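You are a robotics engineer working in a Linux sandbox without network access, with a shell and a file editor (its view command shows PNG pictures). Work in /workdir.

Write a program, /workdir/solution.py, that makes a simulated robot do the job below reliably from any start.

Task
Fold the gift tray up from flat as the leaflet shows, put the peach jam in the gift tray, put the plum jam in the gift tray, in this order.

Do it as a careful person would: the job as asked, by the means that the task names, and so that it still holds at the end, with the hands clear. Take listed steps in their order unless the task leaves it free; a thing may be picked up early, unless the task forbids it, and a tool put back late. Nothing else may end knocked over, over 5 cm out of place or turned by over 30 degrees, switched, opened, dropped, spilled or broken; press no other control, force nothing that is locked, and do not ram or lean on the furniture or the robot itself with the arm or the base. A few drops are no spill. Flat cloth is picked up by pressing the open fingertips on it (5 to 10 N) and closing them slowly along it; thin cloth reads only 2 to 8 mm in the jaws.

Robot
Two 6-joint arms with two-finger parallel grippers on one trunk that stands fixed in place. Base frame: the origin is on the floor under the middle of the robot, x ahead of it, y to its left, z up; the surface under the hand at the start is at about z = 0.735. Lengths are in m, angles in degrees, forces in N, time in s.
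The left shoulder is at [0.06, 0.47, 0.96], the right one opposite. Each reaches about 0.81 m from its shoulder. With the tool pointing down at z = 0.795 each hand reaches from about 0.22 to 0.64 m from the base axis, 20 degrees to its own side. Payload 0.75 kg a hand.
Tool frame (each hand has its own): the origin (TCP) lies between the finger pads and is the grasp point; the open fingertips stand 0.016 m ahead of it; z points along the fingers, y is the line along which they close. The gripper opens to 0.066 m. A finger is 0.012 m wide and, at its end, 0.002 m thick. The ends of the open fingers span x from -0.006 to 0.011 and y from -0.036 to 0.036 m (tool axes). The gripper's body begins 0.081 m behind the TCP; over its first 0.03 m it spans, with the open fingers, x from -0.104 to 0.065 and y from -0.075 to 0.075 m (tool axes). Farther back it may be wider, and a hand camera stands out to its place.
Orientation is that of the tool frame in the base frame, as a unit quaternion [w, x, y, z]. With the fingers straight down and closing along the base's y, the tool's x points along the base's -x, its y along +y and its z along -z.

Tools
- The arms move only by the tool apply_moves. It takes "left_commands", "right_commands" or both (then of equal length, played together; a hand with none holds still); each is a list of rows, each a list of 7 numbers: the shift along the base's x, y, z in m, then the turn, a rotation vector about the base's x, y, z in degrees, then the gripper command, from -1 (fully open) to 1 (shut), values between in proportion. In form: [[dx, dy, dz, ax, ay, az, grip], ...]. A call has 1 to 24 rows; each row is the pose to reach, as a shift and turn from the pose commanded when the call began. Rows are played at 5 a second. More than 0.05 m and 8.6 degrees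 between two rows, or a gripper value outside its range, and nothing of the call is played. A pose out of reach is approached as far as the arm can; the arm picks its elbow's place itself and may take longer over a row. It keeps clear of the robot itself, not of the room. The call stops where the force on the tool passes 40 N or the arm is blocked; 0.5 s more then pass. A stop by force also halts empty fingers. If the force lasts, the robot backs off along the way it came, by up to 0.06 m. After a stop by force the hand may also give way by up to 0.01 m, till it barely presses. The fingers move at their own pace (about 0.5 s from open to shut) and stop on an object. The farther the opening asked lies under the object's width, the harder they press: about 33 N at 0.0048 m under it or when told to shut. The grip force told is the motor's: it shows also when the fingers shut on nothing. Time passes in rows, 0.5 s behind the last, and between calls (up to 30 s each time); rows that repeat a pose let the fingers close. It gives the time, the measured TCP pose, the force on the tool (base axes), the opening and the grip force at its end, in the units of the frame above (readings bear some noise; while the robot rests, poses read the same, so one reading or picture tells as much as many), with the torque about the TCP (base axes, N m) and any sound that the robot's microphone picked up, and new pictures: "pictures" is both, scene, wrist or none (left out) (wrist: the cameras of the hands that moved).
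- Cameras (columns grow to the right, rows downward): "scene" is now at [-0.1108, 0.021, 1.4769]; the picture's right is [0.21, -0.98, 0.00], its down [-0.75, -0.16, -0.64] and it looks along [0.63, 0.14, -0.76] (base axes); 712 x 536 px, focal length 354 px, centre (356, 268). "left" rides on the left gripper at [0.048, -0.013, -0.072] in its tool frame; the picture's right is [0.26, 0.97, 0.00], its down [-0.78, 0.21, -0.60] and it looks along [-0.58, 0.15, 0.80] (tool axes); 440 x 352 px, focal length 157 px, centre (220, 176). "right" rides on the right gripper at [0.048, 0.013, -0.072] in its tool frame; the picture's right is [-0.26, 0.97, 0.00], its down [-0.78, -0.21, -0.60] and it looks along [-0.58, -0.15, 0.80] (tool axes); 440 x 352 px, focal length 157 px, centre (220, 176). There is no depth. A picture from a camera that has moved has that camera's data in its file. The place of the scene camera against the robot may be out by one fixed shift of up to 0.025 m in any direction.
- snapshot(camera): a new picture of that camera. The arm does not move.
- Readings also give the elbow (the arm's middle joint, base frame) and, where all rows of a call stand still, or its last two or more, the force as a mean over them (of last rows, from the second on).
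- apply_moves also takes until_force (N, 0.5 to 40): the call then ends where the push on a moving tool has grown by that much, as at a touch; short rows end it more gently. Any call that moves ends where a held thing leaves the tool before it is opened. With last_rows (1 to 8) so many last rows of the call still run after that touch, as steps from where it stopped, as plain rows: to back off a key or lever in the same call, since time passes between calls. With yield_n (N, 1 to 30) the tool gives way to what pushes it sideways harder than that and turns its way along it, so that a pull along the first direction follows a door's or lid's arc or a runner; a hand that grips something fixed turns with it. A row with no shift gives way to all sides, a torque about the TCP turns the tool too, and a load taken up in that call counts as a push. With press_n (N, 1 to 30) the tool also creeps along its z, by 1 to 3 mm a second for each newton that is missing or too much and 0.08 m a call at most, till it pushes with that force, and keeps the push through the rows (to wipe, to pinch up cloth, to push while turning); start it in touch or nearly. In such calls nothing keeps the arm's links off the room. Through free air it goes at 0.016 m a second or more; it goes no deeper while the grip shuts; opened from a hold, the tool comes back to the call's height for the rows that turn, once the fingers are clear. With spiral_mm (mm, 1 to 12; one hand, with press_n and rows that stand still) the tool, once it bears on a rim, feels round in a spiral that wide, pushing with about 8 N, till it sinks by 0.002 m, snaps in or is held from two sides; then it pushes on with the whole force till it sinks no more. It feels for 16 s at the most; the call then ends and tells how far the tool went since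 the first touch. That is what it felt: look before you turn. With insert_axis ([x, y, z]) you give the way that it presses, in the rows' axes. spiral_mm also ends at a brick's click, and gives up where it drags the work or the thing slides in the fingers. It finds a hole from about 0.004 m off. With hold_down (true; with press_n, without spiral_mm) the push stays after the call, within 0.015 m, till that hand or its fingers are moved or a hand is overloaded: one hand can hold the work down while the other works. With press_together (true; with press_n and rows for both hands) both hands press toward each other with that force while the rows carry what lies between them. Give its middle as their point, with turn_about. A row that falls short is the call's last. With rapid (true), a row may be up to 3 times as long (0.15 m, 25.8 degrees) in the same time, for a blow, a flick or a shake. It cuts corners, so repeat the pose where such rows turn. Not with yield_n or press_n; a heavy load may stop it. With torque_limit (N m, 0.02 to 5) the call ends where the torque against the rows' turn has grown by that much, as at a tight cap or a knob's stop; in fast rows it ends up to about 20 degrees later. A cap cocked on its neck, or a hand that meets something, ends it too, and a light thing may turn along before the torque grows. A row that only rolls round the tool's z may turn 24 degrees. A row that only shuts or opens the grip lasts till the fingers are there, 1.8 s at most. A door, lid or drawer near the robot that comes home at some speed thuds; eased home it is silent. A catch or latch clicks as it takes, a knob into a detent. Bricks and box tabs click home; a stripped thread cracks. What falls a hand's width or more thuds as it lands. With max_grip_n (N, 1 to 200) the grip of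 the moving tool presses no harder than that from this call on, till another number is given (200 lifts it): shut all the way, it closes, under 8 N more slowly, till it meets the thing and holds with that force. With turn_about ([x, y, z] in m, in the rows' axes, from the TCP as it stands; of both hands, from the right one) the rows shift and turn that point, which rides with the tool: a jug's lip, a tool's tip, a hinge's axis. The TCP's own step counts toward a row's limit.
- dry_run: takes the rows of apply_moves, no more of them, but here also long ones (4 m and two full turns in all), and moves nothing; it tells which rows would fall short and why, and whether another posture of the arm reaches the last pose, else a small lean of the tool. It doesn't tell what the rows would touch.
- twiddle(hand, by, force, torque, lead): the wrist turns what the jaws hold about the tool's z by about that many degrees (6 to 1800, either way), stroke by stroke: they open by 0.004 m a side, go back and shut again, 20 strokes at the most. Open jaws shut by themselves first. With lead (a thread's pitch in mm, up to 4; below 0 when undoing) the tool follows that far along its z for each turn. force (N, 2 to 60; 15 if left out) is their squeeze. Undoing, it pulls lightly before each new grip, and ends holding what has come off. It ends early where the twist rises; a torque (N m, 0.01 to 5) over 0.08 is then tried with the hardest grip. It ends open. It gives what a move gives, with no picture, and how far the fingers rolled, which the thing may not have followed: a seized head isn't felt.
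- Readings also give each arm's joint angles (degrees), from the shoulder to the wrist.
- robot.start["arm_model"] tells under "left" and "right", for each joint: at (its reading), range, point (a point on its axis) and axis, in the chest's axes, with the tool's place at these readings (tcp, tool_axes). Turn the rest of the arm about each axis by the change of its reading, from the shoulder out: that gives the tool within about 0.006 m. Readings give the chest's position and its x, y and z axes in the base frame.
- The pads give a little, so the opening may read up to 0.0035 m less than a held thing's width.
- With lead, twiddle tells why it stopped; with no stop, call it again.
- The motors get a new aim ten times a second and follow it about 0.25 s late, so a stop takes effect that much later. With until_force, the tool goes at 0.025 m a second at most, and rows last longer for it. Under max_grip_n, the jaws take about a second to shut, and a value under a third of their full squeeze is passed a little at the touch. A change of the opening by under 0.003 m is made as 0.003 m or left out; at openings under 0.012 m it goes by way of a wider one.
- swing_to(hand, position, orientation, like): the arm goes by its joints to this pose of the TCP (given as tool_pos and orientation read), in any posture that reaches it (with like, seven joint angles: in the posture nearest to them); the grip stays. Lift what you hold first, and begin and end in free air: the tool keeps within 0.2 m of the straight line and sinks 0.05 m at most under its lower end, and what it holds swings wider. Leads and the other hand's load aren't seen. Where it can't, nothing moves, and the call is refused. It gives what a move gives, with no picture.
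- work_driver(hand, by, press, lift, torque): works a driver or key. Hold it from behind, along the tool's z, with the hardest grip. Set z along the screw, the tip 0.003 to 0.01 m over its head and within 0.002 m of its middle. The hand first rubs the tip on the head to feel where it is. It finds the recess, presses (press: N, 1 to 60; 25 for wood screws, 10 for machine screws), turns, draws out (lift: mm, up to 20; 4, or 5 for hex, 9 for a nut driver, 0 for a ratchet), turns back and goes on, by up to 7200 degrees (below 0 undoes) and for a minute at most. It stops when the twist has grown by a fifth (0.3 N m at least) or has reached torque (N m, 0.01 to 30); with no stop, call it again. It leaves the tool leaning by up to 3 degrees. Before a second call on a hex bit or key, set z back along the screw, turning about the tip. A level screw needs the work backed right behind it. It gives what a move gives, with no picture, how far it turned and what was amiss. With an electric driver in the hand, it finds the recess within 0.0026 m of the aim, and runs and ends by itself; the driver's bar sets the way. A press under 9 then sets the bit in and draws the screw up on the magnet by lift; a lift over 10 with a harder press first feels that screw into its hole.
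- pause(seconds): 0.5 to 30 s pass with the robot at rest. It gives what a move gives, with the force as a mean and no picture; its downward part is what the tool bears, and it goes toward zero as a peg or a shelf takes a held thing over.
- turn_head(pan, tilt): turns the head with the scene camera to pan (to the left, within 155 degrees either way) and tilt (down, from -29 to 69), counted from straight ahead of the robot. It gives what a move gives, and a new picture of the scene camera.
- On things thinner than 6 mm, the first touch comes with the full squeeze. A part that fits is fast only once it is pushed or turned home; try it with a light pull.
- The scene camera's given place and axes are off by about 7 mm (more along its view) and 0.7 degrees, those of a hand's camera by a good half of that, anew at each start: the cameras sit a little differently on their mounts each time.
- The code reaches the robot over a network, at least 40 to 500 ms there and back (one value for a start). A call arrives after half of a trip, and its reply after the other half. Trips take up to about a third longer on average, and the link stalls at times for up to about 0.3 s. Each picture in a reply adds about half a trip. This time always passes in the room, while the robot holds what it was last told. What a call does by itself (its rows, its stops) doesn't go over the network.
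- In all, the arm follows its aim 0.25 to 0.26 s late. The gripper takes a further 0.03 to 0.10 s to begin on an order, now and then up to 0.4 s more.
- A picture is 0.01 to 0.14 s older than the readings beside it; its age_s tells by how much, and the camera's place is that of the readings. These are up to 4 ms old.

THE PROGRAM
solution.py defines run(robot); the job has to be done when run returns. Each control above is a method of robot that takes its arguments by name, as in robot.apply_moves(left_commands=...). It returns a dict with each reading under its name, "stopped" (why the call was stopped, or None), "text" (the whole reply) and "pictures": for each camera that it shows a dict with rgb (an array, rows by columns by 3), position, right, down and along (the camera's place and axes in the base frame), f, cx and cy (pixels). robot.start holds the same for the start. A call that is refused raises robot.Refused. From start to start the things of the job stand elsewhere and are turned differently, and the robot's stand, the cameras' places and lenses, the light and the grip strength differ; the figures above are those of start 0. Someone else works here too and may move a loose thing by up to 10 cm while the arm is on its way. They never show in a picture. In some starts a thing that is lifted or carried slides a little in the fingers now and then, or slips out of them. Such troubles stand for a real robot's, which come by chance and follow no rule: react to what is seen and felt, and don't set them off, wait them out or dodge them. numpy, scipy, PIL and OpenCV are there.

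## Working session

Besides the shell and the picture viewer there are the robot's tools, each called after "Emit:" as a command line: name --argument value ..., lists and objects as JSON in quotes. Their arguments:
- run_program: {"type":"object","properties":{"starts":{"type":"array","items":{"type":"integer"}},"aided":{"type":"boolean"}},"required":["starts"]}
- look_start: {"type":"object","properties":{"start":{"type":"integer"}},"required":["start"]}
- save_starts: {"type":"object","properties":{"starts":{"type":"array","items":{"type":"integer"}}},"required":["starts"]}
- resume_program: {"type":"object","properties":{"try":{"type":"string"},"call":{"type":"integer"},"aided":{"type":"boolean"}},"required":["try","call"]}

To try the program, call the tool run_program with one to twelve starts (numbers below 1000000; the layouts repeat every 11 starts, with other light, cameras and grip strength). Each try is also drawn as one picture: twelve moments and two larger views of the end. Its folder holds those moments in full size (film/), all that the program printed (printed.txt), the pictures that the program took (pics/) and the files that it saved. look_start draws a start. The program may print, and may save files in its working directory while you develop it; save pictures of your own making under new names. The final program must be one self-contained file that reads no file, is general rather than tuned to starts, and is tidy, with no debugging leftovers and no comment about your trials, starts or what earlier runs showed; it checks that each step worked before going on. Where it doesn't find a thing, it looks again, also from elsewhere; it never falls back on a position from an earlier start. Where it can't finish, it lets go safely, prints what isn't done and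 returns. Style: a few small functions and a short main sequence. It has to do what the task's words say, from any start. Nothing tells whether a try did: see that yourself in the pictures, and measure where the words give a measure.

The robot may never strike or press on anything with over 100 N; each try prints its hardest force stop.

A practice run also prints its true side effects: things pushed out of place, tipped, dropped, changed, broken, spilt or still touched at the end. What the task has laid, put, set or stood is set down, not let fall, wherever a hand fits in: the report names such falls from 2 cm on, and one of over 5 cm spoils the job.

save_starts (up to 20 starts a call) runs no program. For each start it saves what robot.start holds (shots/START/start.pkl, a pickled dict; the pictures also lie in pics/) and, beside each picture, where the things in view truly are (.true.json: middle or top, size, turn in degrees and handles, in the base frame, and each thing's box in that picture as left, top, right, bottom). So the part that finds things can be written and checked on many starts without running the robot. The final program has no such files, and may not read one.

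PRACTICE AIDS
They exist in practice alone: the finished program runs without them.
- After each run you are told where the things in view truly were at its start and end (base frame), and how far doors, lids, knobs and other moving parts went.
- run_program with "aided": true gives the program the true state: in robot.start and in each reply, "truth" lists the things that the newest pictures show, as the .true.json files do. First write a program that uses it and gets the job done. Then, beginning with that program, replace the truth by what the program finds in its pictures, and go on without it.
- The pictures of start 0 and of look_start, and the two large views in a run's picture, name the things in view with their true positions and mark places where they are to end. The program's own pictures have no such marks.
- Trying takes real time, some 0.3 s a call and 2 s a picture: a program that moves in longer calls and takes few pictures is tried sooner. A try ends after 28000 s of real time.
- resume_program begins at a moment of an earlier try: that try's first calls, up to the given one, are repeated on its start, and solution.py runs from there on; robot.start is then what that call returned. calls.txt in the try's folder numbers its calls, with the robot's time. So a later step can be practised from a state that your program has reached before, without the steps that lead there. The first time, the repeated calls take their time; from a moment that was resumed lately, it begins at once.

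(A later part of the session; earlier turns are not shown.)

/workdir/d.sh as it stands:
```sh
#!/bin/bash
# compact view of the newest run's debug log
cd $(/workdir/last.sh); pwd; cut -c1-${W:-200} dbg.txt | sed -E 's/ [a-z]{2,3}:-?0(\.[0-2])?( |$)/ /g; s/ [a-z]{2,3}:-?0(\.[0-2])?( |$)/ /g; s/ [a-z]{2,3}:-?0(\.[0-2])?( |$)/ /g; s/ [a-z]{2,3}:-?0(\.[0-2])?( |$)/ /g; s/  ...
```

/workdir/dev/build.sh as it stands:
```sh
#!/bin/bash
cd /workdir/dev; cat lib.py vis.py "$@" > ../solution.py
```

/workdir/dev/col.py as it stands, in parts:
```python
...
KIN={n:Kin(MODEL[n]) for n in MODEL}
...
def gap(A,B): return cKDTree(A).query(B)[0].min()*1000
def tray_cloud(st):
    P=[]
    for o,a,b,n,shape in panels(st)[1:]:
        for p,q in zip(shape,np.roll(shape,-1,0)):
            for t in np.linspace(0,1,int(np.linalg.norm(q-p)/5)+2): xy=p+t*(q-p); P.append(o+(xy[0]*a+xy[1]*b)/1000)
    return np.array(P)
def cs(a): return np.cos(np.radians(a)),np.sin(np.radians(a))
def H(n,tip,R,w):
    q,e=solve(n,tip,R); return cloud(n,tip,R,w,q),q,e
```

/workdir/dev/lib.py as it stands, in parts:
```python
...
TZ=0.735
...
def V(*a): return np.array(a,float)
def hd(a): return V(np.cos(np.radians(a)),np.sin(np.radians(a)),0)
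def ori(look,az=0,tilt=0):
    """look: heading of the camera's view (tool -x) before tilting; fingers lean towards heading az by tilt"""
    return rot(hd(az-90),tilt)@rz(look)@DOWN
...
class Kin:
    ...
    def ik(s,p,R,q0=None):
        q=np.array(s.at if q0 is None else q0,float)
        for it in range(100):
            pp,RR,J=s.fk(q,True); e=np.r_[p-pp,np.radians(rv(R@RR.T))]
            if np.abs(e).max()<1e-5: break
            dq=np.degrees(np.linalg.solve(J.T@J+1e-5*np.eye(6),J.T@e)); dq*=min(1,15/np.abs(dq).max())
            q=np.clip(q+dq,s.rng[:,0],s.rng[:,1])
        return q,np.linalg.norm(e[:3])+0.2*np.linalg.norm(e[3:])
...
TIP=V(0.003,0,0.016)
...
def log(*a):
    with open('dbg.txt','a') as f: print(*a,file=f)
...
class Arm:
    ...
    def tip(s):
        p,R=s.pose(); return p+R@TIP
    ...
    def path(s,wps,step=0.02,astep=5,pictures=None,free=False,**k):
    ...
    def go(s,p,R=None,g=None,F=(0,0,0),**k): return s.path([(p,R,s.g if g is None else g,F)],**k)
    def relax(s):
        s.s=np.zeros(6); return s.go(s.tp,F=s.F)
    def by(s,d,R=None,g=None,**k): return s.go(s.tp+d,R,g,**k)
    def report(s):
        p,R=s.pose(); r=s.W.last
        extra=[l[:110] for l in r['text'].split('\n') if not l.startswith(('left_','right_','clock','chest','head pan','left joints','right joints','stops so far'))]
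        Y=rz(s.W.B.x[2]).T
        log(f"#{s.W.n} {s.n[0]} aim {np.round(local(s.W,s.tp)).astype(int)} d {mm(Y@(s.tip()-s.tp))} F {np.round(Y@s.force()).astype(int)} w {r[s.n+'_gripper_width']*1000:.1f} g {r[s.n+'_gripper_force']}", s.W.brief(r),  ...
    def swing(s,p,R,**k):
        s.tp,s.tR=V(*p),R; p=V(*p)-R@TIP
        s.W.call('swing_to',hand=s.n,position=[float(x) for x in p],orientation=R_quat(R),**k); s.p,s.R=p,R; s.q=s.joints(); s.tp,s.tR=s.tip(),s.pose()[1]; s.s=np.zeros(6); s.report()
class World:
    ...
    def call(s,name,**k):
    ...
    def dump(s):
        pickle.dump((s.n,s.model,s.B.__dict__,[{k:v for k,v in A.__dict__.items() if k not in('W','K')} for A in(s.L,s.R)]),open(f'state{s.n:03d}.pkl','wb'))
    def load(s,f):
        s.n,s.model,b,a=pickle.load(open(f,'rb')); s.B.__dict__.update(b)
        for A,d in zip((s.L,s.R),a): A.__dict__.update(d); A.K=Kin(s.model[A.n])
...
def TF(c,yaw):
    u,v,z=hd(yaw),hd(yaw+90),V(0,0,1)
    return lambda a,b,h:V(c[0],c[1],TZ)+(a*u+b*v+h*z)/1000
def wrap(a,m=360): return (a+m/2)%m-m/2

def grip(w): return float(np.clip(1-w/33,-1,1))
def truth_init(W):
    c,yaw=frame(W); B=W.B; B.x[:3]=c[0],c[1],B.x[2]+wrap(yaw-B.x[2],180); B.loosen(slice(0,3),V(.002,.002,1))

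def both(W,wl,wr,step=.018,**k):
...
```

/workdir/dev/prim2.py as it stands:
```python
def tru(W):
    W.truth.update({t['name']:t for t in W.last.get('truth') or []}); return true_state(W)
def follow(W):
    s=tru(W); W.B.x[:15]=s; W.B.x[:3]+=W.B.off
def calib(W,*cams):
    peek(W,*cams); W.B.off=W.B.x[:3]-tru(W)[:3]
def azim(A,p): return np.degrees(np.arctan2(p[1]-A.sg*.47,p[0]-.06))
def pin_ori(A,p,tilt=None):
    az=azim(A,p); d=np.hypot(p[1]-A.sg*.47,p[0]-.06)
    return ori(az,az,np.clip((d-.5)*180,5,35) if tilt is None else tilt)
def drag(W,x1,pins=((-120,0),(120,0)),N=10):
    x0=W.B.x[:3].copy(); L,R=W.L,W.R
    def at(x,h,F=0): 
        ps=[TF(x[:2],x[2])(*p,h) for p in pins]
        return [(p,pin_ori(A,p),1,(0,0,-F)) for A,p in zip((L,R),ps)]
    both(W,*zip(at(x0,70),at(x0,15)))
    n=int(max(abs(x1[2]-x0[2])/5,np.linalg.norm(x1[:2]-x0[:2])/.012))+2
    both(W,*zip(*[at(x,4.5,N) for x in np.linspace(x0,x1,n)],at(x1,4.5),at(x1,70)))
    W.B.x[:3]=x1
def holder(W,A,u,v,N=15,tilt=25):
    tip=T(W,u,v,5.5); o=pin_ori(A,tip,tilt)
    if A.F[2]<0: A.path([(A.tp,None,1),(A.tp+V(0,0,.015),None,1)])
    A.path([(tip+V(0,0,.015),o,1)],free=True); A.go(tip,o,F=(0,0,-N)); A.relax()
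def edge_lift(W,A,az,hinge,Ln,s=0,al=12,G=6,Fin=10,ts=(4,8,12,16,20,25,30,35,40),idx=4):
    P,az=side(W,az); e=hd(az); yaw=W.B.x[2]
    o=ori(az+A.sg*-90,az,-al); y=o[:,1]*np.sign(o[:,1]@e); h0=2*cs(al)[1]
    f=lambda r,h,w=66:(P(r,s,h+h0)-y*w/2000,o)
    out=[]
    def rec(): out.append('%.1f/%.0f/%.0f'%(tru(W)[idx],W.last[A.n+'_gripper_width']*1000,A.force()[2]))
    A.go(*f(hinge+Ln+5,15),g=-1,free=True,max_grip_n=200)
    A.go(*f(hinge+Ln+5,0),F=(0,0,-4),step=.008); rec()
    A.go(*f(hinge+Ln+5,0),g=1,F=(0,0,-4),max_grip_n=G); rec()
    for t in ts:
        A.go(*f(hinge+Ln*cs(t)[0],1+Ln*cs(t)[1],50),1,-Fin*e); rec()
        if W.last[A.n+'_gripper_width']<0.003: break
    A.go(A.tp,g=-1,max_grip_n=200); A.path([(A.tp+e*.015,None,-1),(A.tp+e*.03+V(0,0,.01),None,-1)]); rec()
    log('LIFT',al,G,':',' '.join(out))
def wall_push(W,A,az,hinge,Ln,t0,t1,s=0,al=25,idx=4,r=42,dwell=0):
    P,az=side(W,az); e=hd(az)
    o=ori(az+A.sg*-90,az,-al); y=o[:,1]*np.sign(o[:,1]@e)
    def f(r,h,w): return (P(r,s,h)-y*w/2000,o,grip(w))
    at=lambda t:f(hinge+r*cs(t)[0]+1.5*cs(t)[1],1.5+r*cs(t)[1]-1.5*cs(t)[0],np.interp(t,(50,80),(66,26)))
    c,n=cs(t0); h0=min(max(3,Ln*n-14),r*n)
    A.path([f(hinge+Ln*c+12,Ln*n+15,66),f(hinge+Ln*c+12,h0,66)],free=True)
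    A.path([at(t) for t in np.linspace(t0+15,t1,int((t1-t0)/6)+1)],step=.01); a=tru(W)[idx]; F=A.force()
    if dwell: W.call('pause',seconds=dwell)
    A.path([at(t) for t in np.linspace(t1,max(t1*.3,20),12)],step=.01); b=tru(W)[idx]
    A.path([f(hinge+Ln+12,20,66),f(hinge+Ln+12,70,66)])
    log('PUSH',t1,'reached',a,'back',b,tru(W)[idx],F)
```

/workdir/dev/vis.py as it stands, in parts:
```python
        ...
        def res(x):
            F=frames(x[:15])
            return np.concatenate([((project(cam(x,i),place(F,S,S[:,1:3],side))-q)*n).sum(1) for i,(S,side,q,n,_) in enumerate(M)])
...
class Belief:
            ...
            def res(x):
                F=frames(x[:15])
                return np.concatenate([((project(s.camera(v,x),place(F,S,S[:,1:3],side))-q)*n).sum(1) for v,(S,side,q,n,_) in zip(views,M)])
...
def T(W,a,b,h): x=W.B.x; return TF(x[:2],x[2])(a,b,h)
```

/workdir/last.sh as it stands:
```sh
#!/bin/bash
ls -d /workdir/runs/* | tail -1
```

```bash
cd /workdir; head -3 runs/024_start0/calls.txt; tail -3 runs/024_start0/calls.txt; W=220 ./d.sh | tail -n +3
```

```text
1 1.5 s swing_to
2 3.0 s swing_to
3 4.2 s apply_moves
53 74.2 s apply_moves
54 76.0 s apply_moves
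55 77.5 s apply_moves
#55 l aim [-21 36 20] d [14.2 -16.4 53.3] F [-1 2 -6] w 0.0 g 24.9 | [429 -31] -13 bw:1.3 fw:6.2
#56 l aim [-40 30 20] d [16.7 -20.5 59.3] F [11 -10 -5] w 0.0 g 23.9 | [429 -31] -13 bw:1.3 fw:6.2
#57 l aim [-40 30 6] d [5.4 -11.9 37.4] F [2 -3 5] w 0.0 g 24.2 | [429 -31] -13 bw:1.3 fw:6.2
#58 l aim [-40 30 6] d [3.5 -10.2 34.9] F [5 -4 -1] w 0.0 g 24.2 | [429 -31] -13 bw:1.3 fw:6.2
#59 r aim [25 -92 17] d [-4.8 -3.8 1.4] F [-5 -7 4] w 65.6 g 0.0 | [429 -31] -13 bw:1.3 fw:6.2
#60 r aim [25 -54 49] d [-6.1 -3.1 3.1] F [-5 -7 0] w 33.2 g 0.1 | [429 -31] -13 bw:1.3 fw:6.2
#61 r aim [25 -66 30] d [-6.1 -6.7 -3.3] F [2 4 4] w 64.0 g 0.1 | [429 -31] -13 bw:1.3 fw:6.2
#62 r aim [25 -92 84] d [-4.2 -4.8 0.4] F [-2 0 -7] w 64.0 g 0.1 | [429 -37] -14 bw:1.3 fw:6
PUSH 75 reached 6.2 back 6.2 6.0 [-6.7 -5.4 0.1]
#63 r aim [25 -92 17] d [-5.7 -6.4 -1.4] F [1 1 4] w 64.0 g 0.1 | [429 -37] -14 bw:1.3 fw:6
#64 r aim [25 -46 49] d [-6.9 -4.9 -2.9] F [-8 -11 2] w 25.6 g 0.0 | [429 -36] -14 bw:1.3 fw:6
#65 r aim [25 -65 33] d [-5.9 -7.7 -4.4] F [1 2 4] w 66.0 g 0.1 | [429 -36] -14 bw:1.3 fw:6
#66 r aim [25 -92 84] d [-3.7 -5.3 0.9] F [-1 -1 -7] w 66.0 g 0.0 | [429 -36] -14 bw:1.3 fw:6
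PUSH 90 reached 6.0 back 6.0 6.0 [-10.3 -8.3 1.6]
#67 r aim [25 -92 17] d [-7.6 -7.6 -1.8] F [-3 -8 12] w 66.0 g 0.0 | [429 -36] -14 bw:1.3 fw:6
#68 r aim [25 -46 49] d [-6.8 -6.1 -4.9] F [-8 -12 3] w 26.0 g 0.0 | [430 -33] -14 bw:1.2 fw:6
#70 r aim [25 -65 33] d [-7.3 -9.1 -5.8] F [2 3 5] w 66.0 g 0.0 | [430 -33] -14 bw:1.2 fw:6
#71 r aim [25 -92 84] d [-3.6 -4.5 0.9] F [-1 0 -7] w 66.0 g 0.0 | [430 -33] -14 bw:1.2 fw:6
PUSH 90 reached 6.0 back 6.0 6.0 [-10.7 -9.2 3.]
#72 r aim [25 -92 17] d [-9.4 -8.5 -2.2] F [-9 -15 14] w 66.0 g 0.1 | [430 -33] -14 bw:1.2 fw:6
#73 r aim [25 -35 48] d [-6.8 -7. -7.3] F [-8 -11 3] w 24.8 g 0.0 | [431 -28] -13 bw:1.2 fw:6
#74 r aim [25 -63 36] d [-8.4 -10. -8.4] F [2 4 4] w 63.6 g 0.1 | [431 -28] -13 bw:1.2 fw:6
#75 r aim [25 -92 84] d [-3.8 -5.1 1.6] F [-2 -1 -7] w 63.6 g 0.0 | [431 -28] -13 bw:1.2 fw:6
PUSH 105 reached 6.0 back 6.0 6.0 [-10.5 -8.6 2.8]
#76 r aim [25 -92 17] d [-8.2 -7.1 -2.1] F [-9 -13 14] w 64.4 g 2.0 | [431 -28] -13 bw:1.2 fw:6
#77 r aim [25 -25 44] d [-6.2 -6.6 -7.8] F [-9 -12 3] w 24.8 g 0.0 | [432 -21] -13 bw:1.2 fw:6
#78 r aim [25 -62 39] d [-9. -10.4 -9.7] F [3 3 5] w 64.0 g 0.0 | [432 -21] -13 bw:1.2 fw:6
#79 r aim [25 -92 84] d [-3.6 -5.2 1.] F [-2 -1 -8] w 64.0 g 0.0 | [432 -21] -13 bw:1.2 fw:6
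PUSH 120 reached 6.0 back 6.0 6.0 [-11.4 -9.4 3.2]
#80 r aim [25 -92 17] d [-7.5 -6.7 -2.2] F [-9 -13 15] w 64.8 g 2.5 | [432 -21] -13 bw:1.2 fw:6
#81 r aim [25 -16 38] d [-5.6 -6.9 -9.3] F [-8 -14 2] w 26.4 g 0.1 | [433 -13] -13 bw:1.2 fw:6.1
#82 r aim [25 -60 42] d [-8.9 -10.6 -12.1] F [2 4 4] w 65.6 g 0.0 | [433 -13] -13 bw:1.2 fw:6.1
#83 r aim [25 -92 84] d [-3.2 -3.8 2.8] F [-2 -1 -7] w 65.6 g 0.0 | [433 -13] -13 bw:1.2 fw:6.1
PUSH 135 reached 6.1 back 6.1 6.1 [-10.5 -11.9 2.5]
#84 r aim [25 -92 17] d [-6.9 -7.6 -1.9] F [-9 -15 18] w 66.0 g 0.9 | [433 -13] -13 bw:1.2 fw:6.1
#85 r aim [25 -14 36] d [-5.7 -7. -10.6] F [-8 -12 3] w 25.6 g 0.1 | [435 -4] -12 bw:1.2 fw:6.3
#86 r aim [25 -9 29] d [-7.1 -7.4 -10.4] F [-8 -13 4] w 25.6 g 0.0 | [435 -4] -12 bw:1.2 fw:6.3
#87 r aim [25 -57 44] d [-9.7 -12.1 -14.1] F [2 3 4] w 66.0 g 0.0 | [435 -4] -12 bw:1.2 fw:6.3
#88 r aim [25 -92 84] d [-1.3 -2.2 2.7] F [-1 -1 -6] w 66.0 g 0.1 | [435 -4] -12 bw:1.2 fw:6.3
PUSH 150 reached 6.3 back 6.3 6.3 [-10.3 -10.5 4.1]
71 146.4 s apply_moves
```

Emit:
resume_program --try "024_start0" --call 53 --aided true

```text
start 0: the program ran to its end; ended at 157 s after 34 calls; force stops 0; side effects: gift tray is still touched; picture: runs/026_start0/film.png
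truly, at the start (base frame, m): gift tray middle [0.42, -0.012, 0.736], turned -66.0 degrees; peach jam middle [0.559, 0.241, 0.782], turned 71.0 degrees; gift tray inside top [0.423, -0.01, 0.738], turned -66.0 degrees; plum jam middle [0.461, 0.292, 0.782], turned 51.0 degrees; gift tray front wall middle [0.344, -0.047, 0.736], turned to -0.0 degrees (shut 90.0, open 0.0); gift tray right front ear middle [0.393, -0.15, 0.736], turned to -0.0 degrees (shut 90.0, open 0.0); gift tray left front ear middle [0.298, 0.058, 0.736], turned to -0.0 degrees (shut 90.0, open 0.0); gift tray right outer wall middle [0.469, -0.121, 0.736], turned to 0.0 degrees (shut 90.0, open 0.0); gift tray left outer wall middle [0.37, 0.097, 0.736], turned to 0.0 degrees (shut 90.0, open 0.0); gift tray right wall top middle [0.482, -0.148, 0.736], turned to -0.0 degrees (shut 90.0, open 0.0); gift tray back wall middle [0.495, 0.022, 0.736], turned to -0.0 degrees (shut 90.0, open 0.0); gift tray left wall top middle [0.358, 0.124, 0.736], turned to -0.0 degrees (shut 90.0, open 0.0); gift tray right inner wall middle [0.494, -0.175, 0.736], turned to -0.0 degrees (shut 90.0, open 0.0); gift tray right back ear middle [0.542, -0.083, 0.736], turned to -0.0 degrees (shut 90.0, open 0.0); gift tray left back ear middle [0.447, 0.126, 0.736], turned to 0.0 degrees (shut 90.0, open 0.0); gift tray left inner wall middle [0.345, 0.151, 0.736], turned to -0.0 degrees (shut 90.0, open 0.0)
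truly, at the end (base frame, m): gift tray middle [0.439, -0.027, 0.736], turned -7.0 degrees; peach jam middle [0.559, 0.241, 0.782], turned 71.0 degrees; gift tray inside top [0.439, -0.023, 0.738], turned -7.0 degrees; plum jam middle [0.461, 0.292, 0.782], turned 51.0 degrees; gift tray back wall middle [0.449, 0.056, 0.737], turned to 1.1 degrees (shut 90.0, open 0.0); gift tray left back ear middle [0.335, 0.068, 0.737], turned to 0.4 degrees (shut 90.0, open 0.0); gift tray left outer wall middle [0.32, -0.012, 0.737], turned to 0.3 degrees (shut 90.0, open 0.0); gift tray front wall middle [0.431, -0.09, 0.762], turned to 75.1 degrees (shut 90.0, open 0.0); gift tray left wall top middle [0.29, -0.008, 0.737], turned to 0.6 degrees (shut 90.0, open 0.0); gift tray right front ear middle [0.545, -0.104, 0.761], turned to -0.6 degrees (shut 90.0, open 0.0); gift tray left front ear middle [0.317, -0.075, 0.761], turned to -0.6 degrees (shut 90.0, open 0.0); gift tray left inner wall middle [0.261, -0.005, 0.737], turned to -0.0 degrees (shut 90.0, open 0.0); gift tray right outer wall middle [0.558, -0.042, 0.737], turned to 0.4 degrees (shut 90.0, open 0.0); gift tray right back ear middle [0.563, 0.04, 0.737], turned to 0.4 degrees (shut 90.0, open 0.0); gift tray right wall top middle [0.588, -0.046, 0.737], turned to 0.3 degrees (shut 90.0, open 0.0); gift tray right inner wall middle [0.617, -0.049, 0.737], turned to -0.0 degrees (shut 90.0, open 0.0)
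truly, parts that move: gift tray front wall turns from 90 (shut) to 0 (open) degrees: -0 at the start, -0 to 140.6 on the way, 75.1 at the end; gift tray right front ear turns from 90 (shut) to 0 (open) degrees: -0 at the start, -11 to 0.2 on the way, -0.6 at the end; gift tray left front ear turns from 90 (shut) to 0 (open) degrees: -0 at the start, -11 to 0.1 on the way, -0.6 at the end; gift tray right outer wall turns from 90 (shut) to 0 (open) degrees: 0 at the start, 0 to 0.5 on the way, 0.4 at the end; gift tray left outer wall turns from 90 (shut) to 0 (open) degrees: 0 at the start, 0 to 0.8 on the way, 0.3 at the end; gift tray right wall top turns from 90 (shut) to 0 (open) degrees: -0 at the start, -0 to 0.5 on the way, 0.3 at the end; gift tray back wall turns from 90 (shut) to 0 (open) degrees: -0 at the start, -0 to 1.3 on the way, 1.1 at the end; gift tray left wall top turns from 90 (shut) to 0 (open) degrees: -0 at the start, -0 to 0.7 on the way, 0.6 at the end
```

```bash
cd /workdir; W=220 ./d.sh 'PUSH|stopped|UNRE|aim \[25 -[0-4]?[0-9] '
```

```text
/workdir/runs/026_start0
PUSH 75 reached 65.6 back 31.4 31.4 [-1.9 -5.7 -3.3]
#64 r aim [25 -46 49] d [3.7 -6.1 -1.1] F [-9 -16 4] w 26.4 g 1.6 | [436 -30] -10 bw:1.2 fw:78.6
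PUSH 90 reached 78.6 back 38.1 38.1 [-12. -14.2 4.1]
#68 r aim [25 -46 49] d [2.7 -5.6 -1.1] F [-10 -15 4] w 26.8 g 1.7 | [437 -29] -9 bw:1.2 fw:80.7
PUSH 90 reached 80.7 back 47.1 47.1 [-12.3 -12.8 4.1]
#73 r aim [25 -35 48] d [2.2 -4.2 -0.2] F [-10 -15 5] w 26.8 g 1.1 | [437 -29] -9 bw:1.2 fw:98.9
PUSH 105 reached 98.9 back 51.5 51.5 [-12. -13.3 4.8]
#77 r aim [25 -25 44] d [1.5 -3.2 0.4] F [-10 -13 6] w 26.4 g 0.9 | [437 -29] -8 fw:116
PUSH 120 reached 115.5 back 58.6 58.6 [-12.3 -11.7 5.8]
#81 r aim [25 -16 38] d [1. -3.3 0.1] F [-11 -15 6] w 25.2 g 0.8 | [437 -29] -8 fw:132
PUSH 135 reached 132.1 back 67.3 67.3 [-12.9 -13.2 5.9]
#85 r aim [25 -9 29] d [2.8 -2.8 4.8] F [-12 -17 11] w 26.4 g 1.6 | [439 -27] -7 fw:141 lfe:-11 rfe:-11
PUSH 150 reached 140.6 back 75.1 75.1 [-13.7 -14.9 10.8]
87 156.5 s apply_moves
```

```bash
cd /workdir/dev; sed -i "s/if dwell: W.call('pause',seconds=dwell)/for _ in range(int(np.ceil(dwell\/30))): W.call('pause',seconds=min(dwell,30))/" prim2.py; cat > e18.py <<'EOF'
def run(robot):
    W=World(robot); L,R=W.L,W.R; B=W.B
    W.load('/workdir/runs/024_start0/state053.pkl')
    follow(W); R.by(V(0,-.02,.04)); holder(W,L,-40,30,20,35)
    for t1,d in ((120,0),(120,5),(120,10),(120,30),(120,60),(120,120),(135,30),(135,60)):
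        follow(W); wall_push(W,R,-90,56.5,53.5,B.x[4],t1,s=25,dwell=d)
        if d in(30,60):
            for k in range(3): W.call('pause',seconds=30); log('PUSH   later',tru(W)[4])
    W.dump()
EOF
./build.sh prim.py prim2.py e18.py
```

```text
(no output)
```

Emit:
resume_program --try "024_start0" --call 53 --aided true

```text
start 0: the program ran to its end; ended at 842 s after 61 calls; force stops 0; side effects: gift tray is still touched; picture: runs/027_start0/film.png
truly, at the start (base frame, m): gift tray middle [0.42, -0.012, 0.736], turned -66.0 degrees; peach jam middle [0.559, 0.241, 0.782], turned 71.0 degrees; gift tray inside top [0.423, -0.01, 0.738], turned -66.0 degrees; plum jam middle [0.461, 0.292, 0.782], turned 51.0 degrees; gift tray front wall middle [0.344, -0.047, 0.736], turned to -0.0 degrees (shut 90.0, open 0.0); gift tray right front ear middle [0.393, -0.15, 0.736], turned to -0.0 degrees (shut 90.0, open 0.0); gift tray left front ear middle [0.298, 0.058, 0.736], turned to -0.0 degrees (shut 90.0, open 0.0); gift tray right outer wall middle [0.469, -0.121, 0.736], turned to 0.0 degrees (shut 90.0, open 0.0); gift tray left outer wall middle [0.37, 0.097, 0.736], turned to 0.0 degrees (shut 90.0, open 0.0); gift tray right wall top middle [0.482, -0.148, 0.736], turned to -0.0 degrees (shut 90.0, open 0.0); gift tray back wall middle [0.495, 0.022, 0.736], turned to -0.0 degrees (shut 90.0, open 0.0); gift tray left wall top middle [0.358, 0.124, 0.736], turned to -0.0 degrees (shut 90.0, open 0.0); gift tray right inner wall middle [0.494, -0.175, 0.736], turned to -0.0 degrees (shut 90.0, open 0.0); gift tray right back ear middle [0.542, -0.083, 0.736], turned to -0.0 degrees (shut 90.0, open 0.0); gift tray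 left back ear middle [0.447, 0.126, 0.736], turned to 0.0 degrees (shut 90.0, open 0.0); gift tray left inner wall middle [0.345, 0.151, 0.736], turned to -0.0 degrees (shut 90.0, open 0.0)
truly, at the end (base frame, m): gift tray middle [0.438, -0.028, 0.736], turned -7.0 degrees; peach jam middle [0.559, 0.241, 0.782], turned 71.0 degrees; gift tray inside top [0.439, -0.024, 0.738], turned -7.0 degrees; plum jam middle [0.461, 0.292, 0.782], turned 51.0 degrees; gift tray back wall middle [0.448, 0.055, 0.737], turned to 0.5 degrees (shut 90.0, open 0.0); gift tray left back ear middle [0.334, 0.067, 0.737], turned to 0.1 degrees (shut 90.0, open 0.0); gift tray left outer wall middle [0.319, -0.013, 0.737], turned to 0.0 degrees (shut 90.0, open 0.0); gift tray front wall middle [0.431, -0.088, 0.763], turned to 80.5 degrees (shut 90.0, open 0.0); gift tray left wall top middle [0.29, -0.01, 0.737], turned to 0.3 degrees (shut 90.0, open 0.0); gift tray left front ear middle [0.317, -0.075, 0.761], turned to -1.2 degrees (shut 90.0, open 0.0); gift tray right front ear middle [0.545, -0.103, 0.761], turned to -1.2 degrees (shut 90.0, open 0.0); gift tray left inner wall middle [0.26, -0.006, 0.737], turned to -0.1 degrees (shut 90.0, open 0.0); gift tray right outer wall middle [0.557, -0.043, 0.737], turned to 0.0 degrees (shut 90.0, open 0.0); gift tray right back ear middle [0.562, 0.039, 0.737], turned to 0.1 degrees (shut 90.0, open 0.0); gift tray right wall top middle [0.587, -0.046, 0.737], turned to 0.1 degrees (shut 90.0, open 0.0); gift tray right inner wall middle [0.616, -0.05, 0.737], turned to -0.1 degrees (shut 90.0, open 0.0)
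truly, parts that move: gift tray front wall turns from 90 (shut) to 0 (open) degrees: -0 at the start, -0 to 135.4 on the way, 80.5 at the end; gift tray right front ear turns from 90 (shut) to 0 (open) degrees: -0 at the start, -2 to 0.2 on the way, -1.2 at the end; gift tray left front ear turns from 90 (shut) to 0 (open) degrees: -0 at the start, -2 to 0.1 on the way, -1.2 at the end; gift tray right outer wall turns from 90 (shut) to 0 (open) degrees: 0 at the start, 0 to 0.5 on the way, 0 at the end; gift tray left outer wall turns from 90 (shut) to 0 (open) degrees: 0 at the start, 0 to 0.7 on the way, 0 at the end; gift tray right wall top turns from 90 (shut) to 0 (open) degrees: -0 at the start, -0 to 0.5 on the way, 0.1 at the end; gift tray back wall turns from 90 (shut) to 0 (open) degrees: -0 at the start, -0 to 1.3 on the way, 0.5 at the end; gift tray left wall top turns from 90 (shut) to 0 (open) degrees: -0 at the start, -0 to 0.7 on the way, 0.3 at the end
```

```bash
cd /workdir; W=220 ./d.sh 'PUSH|stopped|UNRE'
```

```text
/workdir/runs/027_start0
PUSH 120 reached 112.2 back 56.3 56.3 [-10.9 -12.1 5.6]
PUSH 120 reached 117.8 back 68.6 68.6 [-13.1 -13. 4.7]
PUSH 120 reached 117.6 back 69.7 69.7 [-13.3 -13. 3.8]
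PUSH 120 reached 117.8 back 71.3 71.3 [-12.2 -12.3 4.6]
PUSH later 71.3
PUSH later 71.3
PUSH later 71.2
PUSH 120 reached 118.0 back 71.9 71.9 [-13.3 -12.2 3.3]
PUSH later 71.8
PUSH later 71.8
PUSH later 71.8
PUSH 120 reached 118.3 back 71.9 71.9 [-13.9 -12.3 3.2]
PUSH 135 reached 132.9 back 80.5 80.5 [-13.5 -12.6 4.5]
PUSH later 80.4
PUSH later 80.4
PUSH later 80.4
PUSH 135 reached 132.4 back 80.6 80.6 [-13. -13.8 4.2]
PUSH later 80.5
PUSH later 80.5
PUSH later 80.5
114 842.1 s pause
```

```bash
cd /workdir/dev; cat > des3.py <<'EOF'
exec(open('/workdir/dev/col.py').read())
import itertools
def frameP(c,sg):
    return lambda r,s,h:V(c[0]+s/1000,c[1]+sg*r/1000,TZ+h/1000)
def solve(n,tip,R):
    K=KIN[n]; p=tip-R@TIP; wr=p-R[:,2]*.2; az=np.degrees(np.arctan2(wr[1]-K.pt[0][1],wr[0]-.06)); sg=-1 if n=='left' else 1
    look=np.degrees(np.arctan2(-R[1,0],-R[0,0]))
    return K.ik(p,R,[sg*az,40,80,0,60,wrap(sg*(az-look))])
def worker(P,r,s,h,al,w,n='left'):
    sg=1 if n=='left' else -1
    o=ori(0,90*sg,-al); y=o[:,1]*np.sign(o[1,1]*sg)
    return H(n,P(r,s,h)-y*w/2000,o,w)[0]
if __name__=='__main__':
    c=(.42,-.03); P=frameP(c,1)
    st=np.zeros(15); st[:2]=c; st[4]=87; tc=tray_cloud(st); tc=tc[(tc[:,2]>TZ+.012)]
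    for name,Ws in (('lift',[worker(P,115,0,0,14,52),worker(P,85,0,46,14,24)]),('push',[worker(P,56.5+42*cs(t)[0],0,42*cs(t)[1]+2,35,0) for t in (100,120,143)])):
        Wc=np.concatenate(Ws); res=[]
        for r,s,az,tilt,look in itertools.product((0,-15,-30),(0,-25),(90,60,30),(20,30),(0,45,90,135,-45,-90)):
            C,q,e=H('right',P(r,s,4),ori(look,az,tilt),0)
            if e>1e-3: continue
            a,b=gap(Wc,C),gap(tc,C); res.append((round(min(a,3*b)),round(a),round(b),r,s,az,tilt,look,np.round(q)))
        print(name)
        for x in sorted(res,key=lambda x:-x[0])[:8]: print(x)
        for x in sorted([x for x in res if x[4]==0],key=lambda x:-x[0])[:5]: print('  ',x)
EOF
python3 des3.py
```

```text
lift
(27, 30, 9, -15, 0, 60, 20, -90, array([ 48.,  44.,  86.,   8.,  31., 132.]))
(26, 30, 9, -15, -25, 60, 20, -90, array([ 50.,  42.,  91.,   7.,  28., 134.]))
(26, 26, 15, -15, -25, 30, 20, -90, array([ 55.,  43.,  89., -16.,  31., 157.]))
(24, 34, 8, -15, 0, 90, 20, -90, array([ 44.,  47.,  80.,  22.,  41., 119.]))
(24, 34, 8, -15, -25, 90, 20, -90, array([ 46.,  44.,  85.,  23.,  38., 119.]))
(22, 35, 7, 0, 0, 90, 30, -90, array([ 42.,  47.,  84.,  40.,  35., 102.]))
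(22, 29, 7, 0, 0, 60, 30, -90, array([ 48.,  43.,  92.,  21.,  16., 119.]))
(22, 35, 7, 0, -25, 90, 30, -90, array([ 45.,  45.,  89.,  43.,  32., 100.]))
   (27, 30, 9, -15, 0, 60, 20, -90, array([ 48.,  44.,  86.,   8.,  31., 132.]))
   (24, 34, 8, -15, 0, 90, 20, -90, array([ 44.,  47.,  80.,  22.,  41., 119.]))
   (22, 35, 7, 0, 0, 90, 30, -90, array([ 42.,  47.,  84.,  40.,  35., 102.]))
   (22, 29, 7, 0, 0, 60, 30, -90, array([ 48.,  43.,  92.,  21.,  16., 119.]))
   (20, 20, 20, 0, 0, 90, 20, -90, array([ 45.,  49.,  76.,  21.,  43., 121.]))
push
(24, 24, 8, -15, 0, 90, 20, -90, array([ 44.,  47.,  80.,  22.,  41., 119.]))
(24, 24, 8, -15, -25, 90, 20, -90, array([ 46.,  44.,  85.,  23.,  38., 119.]))
(22, 25, 7, 0, 0, 90, 30, -90, array([ 42.,  47.,  84.,  40.,  35., 102.]))
(22, 26, 7, 0, -25, 90, 30, -90, array([ 45.,  45.,  89.,  43.,  32., 100.]))
(22, 24, 7, 0, -25, 60, 30, -90, array([ 51.,  41.,  97.,  21.,  13., 122.]))
(21, 21, 9, -15, -25, 60, 20, -90, array([ 50.,  42.,  91.,   7.,  28., 134.]))
(20, 20, 7, 0, 0, 60, 30, -90, array([ 48.,  43.,  92.,  21.,  16., 119.]))
(20, 20, 9, -15, 0, 60, 20, -90, array([ 48.,  44.,  86.,   8.,  31., 132.]))
   (24, 24, 8, -15, 0, 90, 20, -90, array([ 44.,  47.,  80.,  22.,  41., 119.]))
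   (22, 25, 7, 0, 0, 90, 30, -90, array([ 42.,  47.,  84.,  40.,  35., 102.]))
   (20, 20, 7, 0, 0, 60, 30, -90, array([ 48.,  43.,  92.,  21.,  16., 119.]))
   (20, 20, 9, -15, 0, 60, 20, -90, array([ 48.,  44.,  86.,   8.,  31., 132.]))
   (15, 39, 5, -15, 0, 90, 30, -90, array([41., 46., 87., 42., 34., 98.]))
```

```bash
cd /workdir/dev; cat > des4.py <<'EOF'
__name__='x'
exec(open('/workdir/dev/des3.py').read())
def search(name,Ws,st,P,rs,ss,azs=(90,65,45),tilts=(15,25,35),looks=(0,45,90,135,-45),n=6,hold='right'):
    Wc=np.concatenate(Ws); res=[]; tc=tray_cloud(st); tc=tc[(tc[:,2]>TZ+.012)]
    for r,s,az,tilt,look in itertools.product(rs,ss,azs,tilts,looks):
        C,q,e=H(hold,P(r,s,4),ori(look,az,tilt),0)
        if e>1e-3 or abs(q[4])<20: continue
        a,b=gap(Wc,C),gap(tc,C); res.append((round(min(a,3*b)),round(a),round(b),'r',r,'s',s,'az',az,'tilt',tilt,'look',look,np.round(q)))
    print(name)
    for x in sorted(res,key=lambda x:-x[0])[:n]: print(*x)
c=(.42,-.02); P=frameP(c,1)
st=np.zeros(15); st[:2]=c; st[4]=38
search('lift',[worker(P,115,0,0,14,52),worker(P,85,0,46,14,24)],st,P,(-25,-40),(0,-15))
st[4]=87
search('push',[worker(P,56.5+42*cs(t)[0],45,42*cs(t)[1]+2,25,w) for t,w in ((60,50),(100,24),(120,24),(143,24))],st,P,(0,-15),(-45,-60),azs=(65,45,20))
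c=(.40,-.14); P=frameP(c,1); st=np.zeros(15); st[:3]=*c,90; st[3:5]=86
search('flap',[worker(P,209,0,0,14,52),worker(P,180,0,46,14,24)],st,P,(125,110,70),(0,))
EOF
python3 des4.py
```

```text
lift
52 52 22 r -25 s 0 az 90 tilt 25 look -45 [42. 47. 83. 31. 37. 65.]
49 49 22 r -25 s -15 az 90 tilt 25 look -45 [44. 45. 86. 32. 35. 65.]
48 48 23 r -40 s 0 az 90 tilt 15 look -45 [44. 47. 78. 15. 45. 79.]
47 49 16 r -40 s 0 az 90 tilt 25 look 0 [41. 45. 85. 32. 37. 18.]
47 49 16 r -40 s -15 az 90 tilt 25 look 0 [42. 44. 89. 33. 35. 17.]
46 46 19 r -25 s 0 az 90 tilt 25 look 135 [  43.   46.   83.   31.   37. -114.]
push
38 38 16 r -15 s -60 az 45 tilt 15 look 90 [ 57.  42.  88.  -5.  35. -29.]
35 35 15 r -15 s -60 az 65 tilt 15 look 90 [ 54.  42.  88.   5.  35. -39.]
31 31 18 r 0 s -60 az 20 tilt 25 look 135 [ 63.  44.  89. -32.  33. -47.]
29 29 18 r -15 s -60 az 20 tilt 15 look 90 [ 59.  44.  84. -15.  41. -20.]
28 43 9 r 0 s -60 az 20 tilt 35 look 0 [ 65.  43.  95. -58.  29. 115.]
28 51 9 r 0 s -60 az 20 tilt 35 look 135 [ 66.  43.  95. -59.  29. -19.]
flap
46 46 16 r 70 s 0 az 90 tilt 25 look 135 [  43.   42.   93.   35.   33. -120.]
45 55 15 r 70 s 0 az 90 tilt 35 look 0 [ 39.  42.  97.  60.  31. -11.]
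37 37 23 r 70 s 0 az 90 tilt 15 look -45 [45. 44. 85. 16. 41. 79.]
36 36 21 r 70 s 0 az 90 tilt 25 look 0 [42. 42. 92. 35. 34. 15.]
31 42 10 r 70 s 0 az 90 tilt 25 look 45 [ 42.  42.  92.  34.  34. -29.]
31 31 12 r 70 s 0 az 65 tilt 25 look 0 [46. 39. 98. 23. 21. 26.]
```

```bash
cd /workdir/dev; python3 - <<'EOF'
s=open('prim2.py').read()
i=s.index('def pin_ori'); s=s[:i]
s+='''def pin_ori(A,p,tilt=None):
    az=azim(A,p); d=np.hypot(p[1]-A.sg*.47,p[0]-.06)
    return ori(az,az,np.clip((d-.47)*200,0,35) if tilt is None else tilt)
def other(W,A): return W.R if A is W.L else W.L
def shove(W,x1,slack=9,N=5):
    x0=W.B.x[:3].copy(); L,R=W.L,W.R; sg=1 if x1[2]>x0[2] else -1; mid=(x0+x1)/2
    k=np.sign(TF(mid[:2],mid[2])(142,-sg*54,0)[1]-mid[1])
    def at(x,h,gap,F=0):
        ps=[TF(x[:2],x[2])(j*(142+gap),-j*sg*(54+gap),h) for j in (k,-k)]
        return [(p,pin_ori(A,p),1,(0,0,-F)) for A,p in zip((L,R),ps)]
    both(W,*zip(at(x0,90,16),at(x0,20,16)))
    n=int(max(abs(x1[2]-x0[2])/4,np.linalg.norm(x1[:2]-x0[:2])/.012))+2
    both(W,*zip(at(x0,0,16,N),*[at(x,0,slack,N) for x in np.linspace(x0,x1,n)],at(x1,0,16),at(x1,90,16)))
    W.B.x[:3]=x1
class Station:
    """the side of the tray that faces arm A: r runs outward, s forward (mm); headings are given as for the left arm"""
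    def __init__(s,W,A):
        x=W.B.x; s.sg=A.sg; s.c=V(x[0],x[1],TZ); s.yaw=wrap(x[2],90); s.e=hd(s.yaw+90*s.sg); s.f=hd(s.yaw)
        q=int(round(wrap(s.yaw+90*s.sg-x[2])/90))%4; s.side=q
    def P(s,r,a,h): return s.c+(r*s.e+a*s.f+V(0,0,h))/1000
    def ori(s,look,az,tilt): return ori(s.yaw+s.sg*look,s.yaw+s.sg*az,tilt)
    def finger(s,r,a,h,al,w,k=1):
        """the hand leans outward by al with its jaws w open; the tip of the outer (k=1) or inner (k=-1) finger is at r,a,h"""
        c,n=cs(al); return s.P(r-k*c*w/2,a,h+k*n*w/2),s.ori(0,90,-al)
def holder(W,A,r,a,look=-70,tilt=22,N=22,az=90):
    S=Station(W,A); H=other(W,A); o=S.ori(look,az,tilt); tip=S.P(r,a,5.5)
    up=tip-o[:,2]*.02
    if H.F[2]<0: H.path([(H.tp,None,1),(H.tp+V(0,0,.015),None,1),(up,o,1)])
    else: H.path([(tip+V(0,0,.085),o,1),(tip+V(0,0,.015),o,1)],free=True)
    H.go(tip,o,F=(0,0,-N)); H.relax()
def unhold(W,H): H.path([(H.tp,None,1),(H.tp+V(0,0,.085),None,1)])
def lift(W,A,hinge,Ln,a=0,al=14,G=6,Fin=10,top=55,w=52):
    S=Station(W,A); h0=2*cs(al)[1]; r0=hinge+Ln+5
    A.path([(*S.finger(r0,a,max(15,A.tp[2]*1000-TZ*1000-20),al,w),grip(w)),(*S.finger(r0,a,15,al,w),grip(w))],free=True,max_grip_n=200)
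    A.go(*S.finger(r0,a,h0,al,w),F=(0,0,-4),step=.008)
    A.go(*S.finger(r0,a,h0,al,w),g=1,F=(0,0,-4),max_grip_n=G)
    at=lambda t:(*S.finger(hinge+Ln*cs(t)[0],a,1+h0+Ln*cs(t)[1],al,w-16),1,-Fin*S.e)
    A.path([at(t) for t in np.r_[np.linspace(3,22,12),[22]*8]])
    A.path([at(t) for t in np.r_[np.linspace(24,top,12),[top]*12]])
    A.path([(A.tp+S.e*.004,None,-1),(A.tp+S.e*.02,None,-1),(A.tp+S.e*.04+V(0,0,.01),None,-1)],max_grip_n=200)
def overfold(W,A,t0,t1=140,a=25,al=38,r=42,hinge=56.5,Ln=53.5,dwell=6):
    S=Station(W,A); f=lambda r,h:(*S.finger(r,a,h,al,0),1)
    def at(t): c,n=cs(t); return f(hinge+r*c+5*n,1.5+r*n-5*c)
    c,n=cs(t0); h0=max(4,min(Ln*n-16,r*n))
    A.path([f(hinge+Ln*c+22,Ln*n+12),f(hinge+Ln*c+14,h0)],free=True)
    A.path([at(t) for t in np.linspace(t0+15,t1,int((t1-t0)/6)+1)],step=.012)
    W.call('pause',seconds=dwell); A.report()
    A.path([at(t) for t in np.linspace(t1,70,8)]+[f(hinge+45,50),f(hinge+45,80)],step=.012)
def wall(W,A):
    for k in range(4):
        follow(W); S=Station(W,A); i=3 if S.side==1 else 4
        if W.B.x[i]>20: break
        holder(W,A,-15,-15); lift(W,A,56.5,53.5,-5)
    overfold(W,A,W.B.x[i]); unhold(W,other(W,A)); follow(W)
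'''
open('prim2.py','w').write(s)
EOF
cat > e19.py <<'EOF'
def run(robot):
    W=World(robot); L,R=W.L,W.R; B=W.B
    B.x[2]=-66; truth_init(W)
    for A,u in((R,120),(L,-120)):
        p=T(W,u,0,120); A.swing(p,pin_ori(A,p))
    both(W,[(T(W,-120,0,70),)],[(T(W,120,0,70),)]); calib(W,'left','right','scene')
    shove(W,V(.42,-.04,0)); follow(W)
    both(W,[(V(L.tp[0],.1,.85),),(V(.42,.09,.85),ori(0,-90,15),-1)],[(V(R.tp[0],-.18,.85),),(V(.42,-.17,.85),ori(0,90,15),-1)])
    both(W,[(V(.42,.08,.80),)],[(V(.42,-.16,.80),)]); calib(W,'left','right','scene'); W.dump()
    wall(W,R); W.dump(); wall(W,L); calib(W,'left','right','scene'); W.dump()
EOF
./build.sh prim.py prim2.py e19.py
cat > des5.py <<'EOF'
__name__='x'
exec(open('/workdir/dev/des3.py').read())
c=(.42,-.04); P=frameP(c,1); st=np.zeros(15); st[:2]=c; st[4]=86; tc=tray_cloud(st); tc=tc[(tc[:,2]>TZ+.012)]
for look in (-45,-70,-90):
  C,q,e=H('right',P(-15,-15,4),ori(look,90,22),0)
  print(look,q,gap(tc,C),[round(gap(C,w)) for w in (worker(P,115,-5,0,14,52),worker(P,87,-5,45,14,36),worker(P,60,25,43,38,0),worker(P,27,25,32,38,0))])
EOF
python3 des5.py
```

```text
-45 [43.7272 44.3316 86.1319 26.8101 37.008  68.8714] 3.5190382245927605 [37, 33, 68, 34]
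-70 [43.7625 44.1772 86.5254 26.9499 36.7626 93.7274] 3.021253930920127 [33, 31, 65, 39]
-90 [ 43.835   44.0561  86.7987  27.0175  36.5864 113.6992] 6.369269690986102 [37, 35, 63, 34]
```

Emit:
run_program --starts '[0]' --aided true

```text
start 0: the program crashed; ended at 12 s after 8 calls; force stops 1, the hardest at 40 N; side effects: none; picture: runs/028_start0/film.png
truly, at the start (base frame, m): gift tray middle [0.42, -0.012, 0.736], turned -66.0 degrees; peach jam middle [0.559, 0.241, 0.782], turned 71.0 degrees; gift tray inside top [0.423, -0.01, 0.738], turned -66.0 degrees; plum jam middle [0.461, 0.292, 0.782], turned 51.0 degrees; gift tray front wall middle [0.344, -0.047, 0.736], turned to -0.0 degrees (shut 90.0, open 0.0); gift tray right front ear middle [0.393, -0.15, 0.736], turned to -0.0 degrees (shut 90.0, open 0.0); gift tray left front ear middle [0.298, 0.058, 0.736], turned to -0.0 degrees (shut 90.0, open 0.0); gift tray right outer wall middle [0.469, -0.121, 0.736], turned to 0.0 degrees (shut 90.0, open 0.0); gift tray left outer wall middle [0.37, 0.097, 0.736], turned to 0.0 degrees (shut 90.0, open 0.0); gift tray right wall top middle [0.482, -0.148, 0.736], turned to -0.0 degrees (shut 90.0, open 0.0); gift tray back wall middle [0.495, 0.022, 0.736], turned to -0.0 degrees (shut 90.0, open 0.0); gift tray left wall top middle [0.358, 0.124, 0.736], turned to -0.0 degrees (shut 90.0, open 0.0); gift tray right inner wall middle [0.494, -0.175, 0.736], turned to -0.0 degrees (shut 90.0, open 0.0); gift tray right back ear middle [0.542, -0.083, 0.736], turned to -0.0 degrees (shut 90.0, open 0.0); gift tray left back ear middle [0.447, 0.126, 0.736], turned to 0.0 degrees (shut 90.0, open 0.0); gift tray left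 inner wall middle [0.345, 0.151, 0.736], turned to -0.0 degrees (shut 90.0, open 0.0)
truly, at the end (base frame, m): gift tray middle [0.42, -0.012, 0.736], turned -66.0 degrees; peach jam middle [0.559, 0.241, 0.782], turned 71.0 degrees; gift tray inside top [0.423, -0.01, 0.738], turned -66.0 degrees; plum jam middle [0.461, 0.292, 0.782], turned 51.0 degrees; gift tray left back ear middle [0.447, 0.126, 0.736], turned to 0.0 degrees (shut 90.0, open 0.0); gift tray right front ear middle [0.393, -0.15, 0.736], turned to -0.0 degrees (shut 90.0, open 0.0); gift tray right wall top middle [0.482, -0.148, 0.736], turned to -0.0 degrees (shut 90.0, open 0.0); gift tray right inner wall middle [0.494, -0.175, 0.736], turned to -0.0 degrees (shut 90.0, open 0.0); gift tray right outer wall middle [0.469, -0.121, 0.736], turned to 0.0 degrees (shut 90.0, open 0.0); gift tray left wall top middle [0.358, 0.124, 0.736], turned to -0.0 degrees (shut 90.0, open 0.0); gift tray left inner wall middle [0.345, 0.151, 0.736], turned to -0.0 degrees (shut 90.0, open 0.0); gift tray left outer wall middle [0.37, 0.097, 0.736], turned to 0.0 degrees (shut 90.0, open 0.0); small jam board middle [0.51, 0.267, 0.741], turned 63.0 degrees; gift tray right back ear middle [0.542, -0.083, 0.736], turned to -0.0 degrees (shut 90.0, open 0.0); gift tray left front ear middle [0.298, 0.058, 0.736], turned to -0.0 degrees (shut 90.0, open 0.0); gift tray back wall middle [0.495, 0.022, 0.736], turned to -0.0 degrees (shut 90.0, open 0.0)
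truly, parts that move: gift tray front wall turns from 90 (shut) to 0 (open) degrees: -0 at the start, -0 to -0 on the way, -0 at the end; gift tray right front ear turns from 90 (shut) to 0 (open) degrees: -0 at the start, -0 to -0 on the way, -0 at the end; gift tray left front ear turns from 90 (shut) to 0 (open) degrees: -0 at the start, -0 to -0 on the way, -0 at the end; gift tray right outer wall turns from 90 (shut) to 0 (open) degrees: 0 at the start, 0 to 0 on the way, 0 at the end; gift tray left outer wall turns from 90 (shut) to 0 (open) degrees: 0 at the start, 0 to 0 on the way, 0 at the end; gift tray right wall top turns from 90 (shut) to 0 (open) degrees: -0 at the start, -0 to -0 on the way, -0 at the end; gift tray back wall turns from 90 (shut) to 0 (open) degrees: -0 at the start, -0 to -0 on the way, -0 at the end; gift tray left wall top turns from 90 (shut) to 0 (open) degrees: -0 at the start, -0 to -0 on the way, -0 at the end
Traceback (most recent call last):
  File "solution.py", line 506, in run
    shove(W,V(.42,-.04,0)); follow(W)
    ~~~~~^^^^^^^^^^^^^^^^^
  File "solution.py", line 458, in shove
    both(W,*zip(at(x0,0,16,N),*[at(x,0,slack,N) for x in np.linspace(x0,x1,n)],at(x1,0,16),at(x1,90,16)))
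    ~~~~^^^^^^^^^^^^^^^^^^^^^^^^^^^^^^^^^^^^^^^^^^^^^^^^^^^^^^^^^^^^^^^^^^^^^^^^^^^^^^^^^^^^^^^^^^^^^^^^^
  File "solution.py", line 174, in both
    r=W.call('apply_moves',left_commands=W.L.rel(a),right_commands=W.R.rel(b),**k); W.L.took(a[-1],r,False); W.R.took(b[-1],r,False)
                                                                                    ~~~~~~~~^^^^^^^^^^^^^^^
  File "solution.py", line 92, in took
    s.report(); raise RuntimeError('stopped')
                ^^^^^^^^^^^^^^^^^^^^^^^^^^^^^
RuntimeError: stopped
```

```bash
cd /workdir; W=170 ./d.sh | tail -n +12 | grep -v "tip in"
```

```text
#7 l aim [-158 70 20] d [-0.4 1.6 0.8] F [2 0 4] w 0.0 g 23.7 | [420 -12] -66 
#7 r aim [158 -70 20] d [1.3 0.9 0.7] F [-1 3 4] w 0.0 g 25.7 | [420 -12] -66 
#8 l aim [-107 -126 54] d [-53.2 194.6 -51.5] F [-10 -5 0] w 0.0 g 24.3 | [420 -12] -66 stopped in row 5 (right hand): the force on the tool passed its limit at 40 
8 11.7 s apply_moves
                                                                                    ~~~~~~~~^^^^^^^^^^^^^^^
  File "solution.py", line 92, in took
    s.report(); raise RuntimeError('stopped')
                ^^^^^^^^^^^^^^^^^^^^^^^^^^^^^
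RuntimeError: stopped
```

```bash
cd /workdir/dev; cat > e20.py <<'EOF'
def run(robot):
    W=World(robot); L,R=W.L,W.R; B=W.B
    B.x[2]=-66; truth_init(W)
    for A,u in((R,120),(L,-120)):
        p=T(W,u,0,120); A.swing(p,pin_ori(A,p))
    both(W,[(T(W,-120,0,70),)],[(T(W,120,0,70),)]); calib(W,'left','right','scene'); W.dump()
    x1=V(.42,-.04,0)
    x0=W.B.x[:3].copy(); sg=1 if x1[2]>x0[2] else -1; mid=(x0+x1)/2
    k=np.sign(TF(mid[:2],mid[2])(142,-sg*54,0)[1]-mid[1])
    def at(x,h,gap,F=0):
        ps=[TF(x[:2],x[2])(j*(142+gap),-j*sg*(54+gap),h) for j in (k,-k)]
        return [(p,pin_ori(A,p),1,(0,0,-F)) for A,p in zip((L,R),ps)]
    both(W,*zip(at(x0,90,16),at(x0,20,16),at(x0,2,16)))
    xs=np.linspace(x0,x1,37)
    for i in range(0,36,6):
        both(W,*zip(*[at(x,2,9) for x in xs[i+1:i+7]]),press_n=2)
        log('     z',[round(A.tip()[2]*1000-735,1) for A in (L,R)])
EOF
./build.sh prim.py prim2.py e20.py
```

```text
(no output)
```

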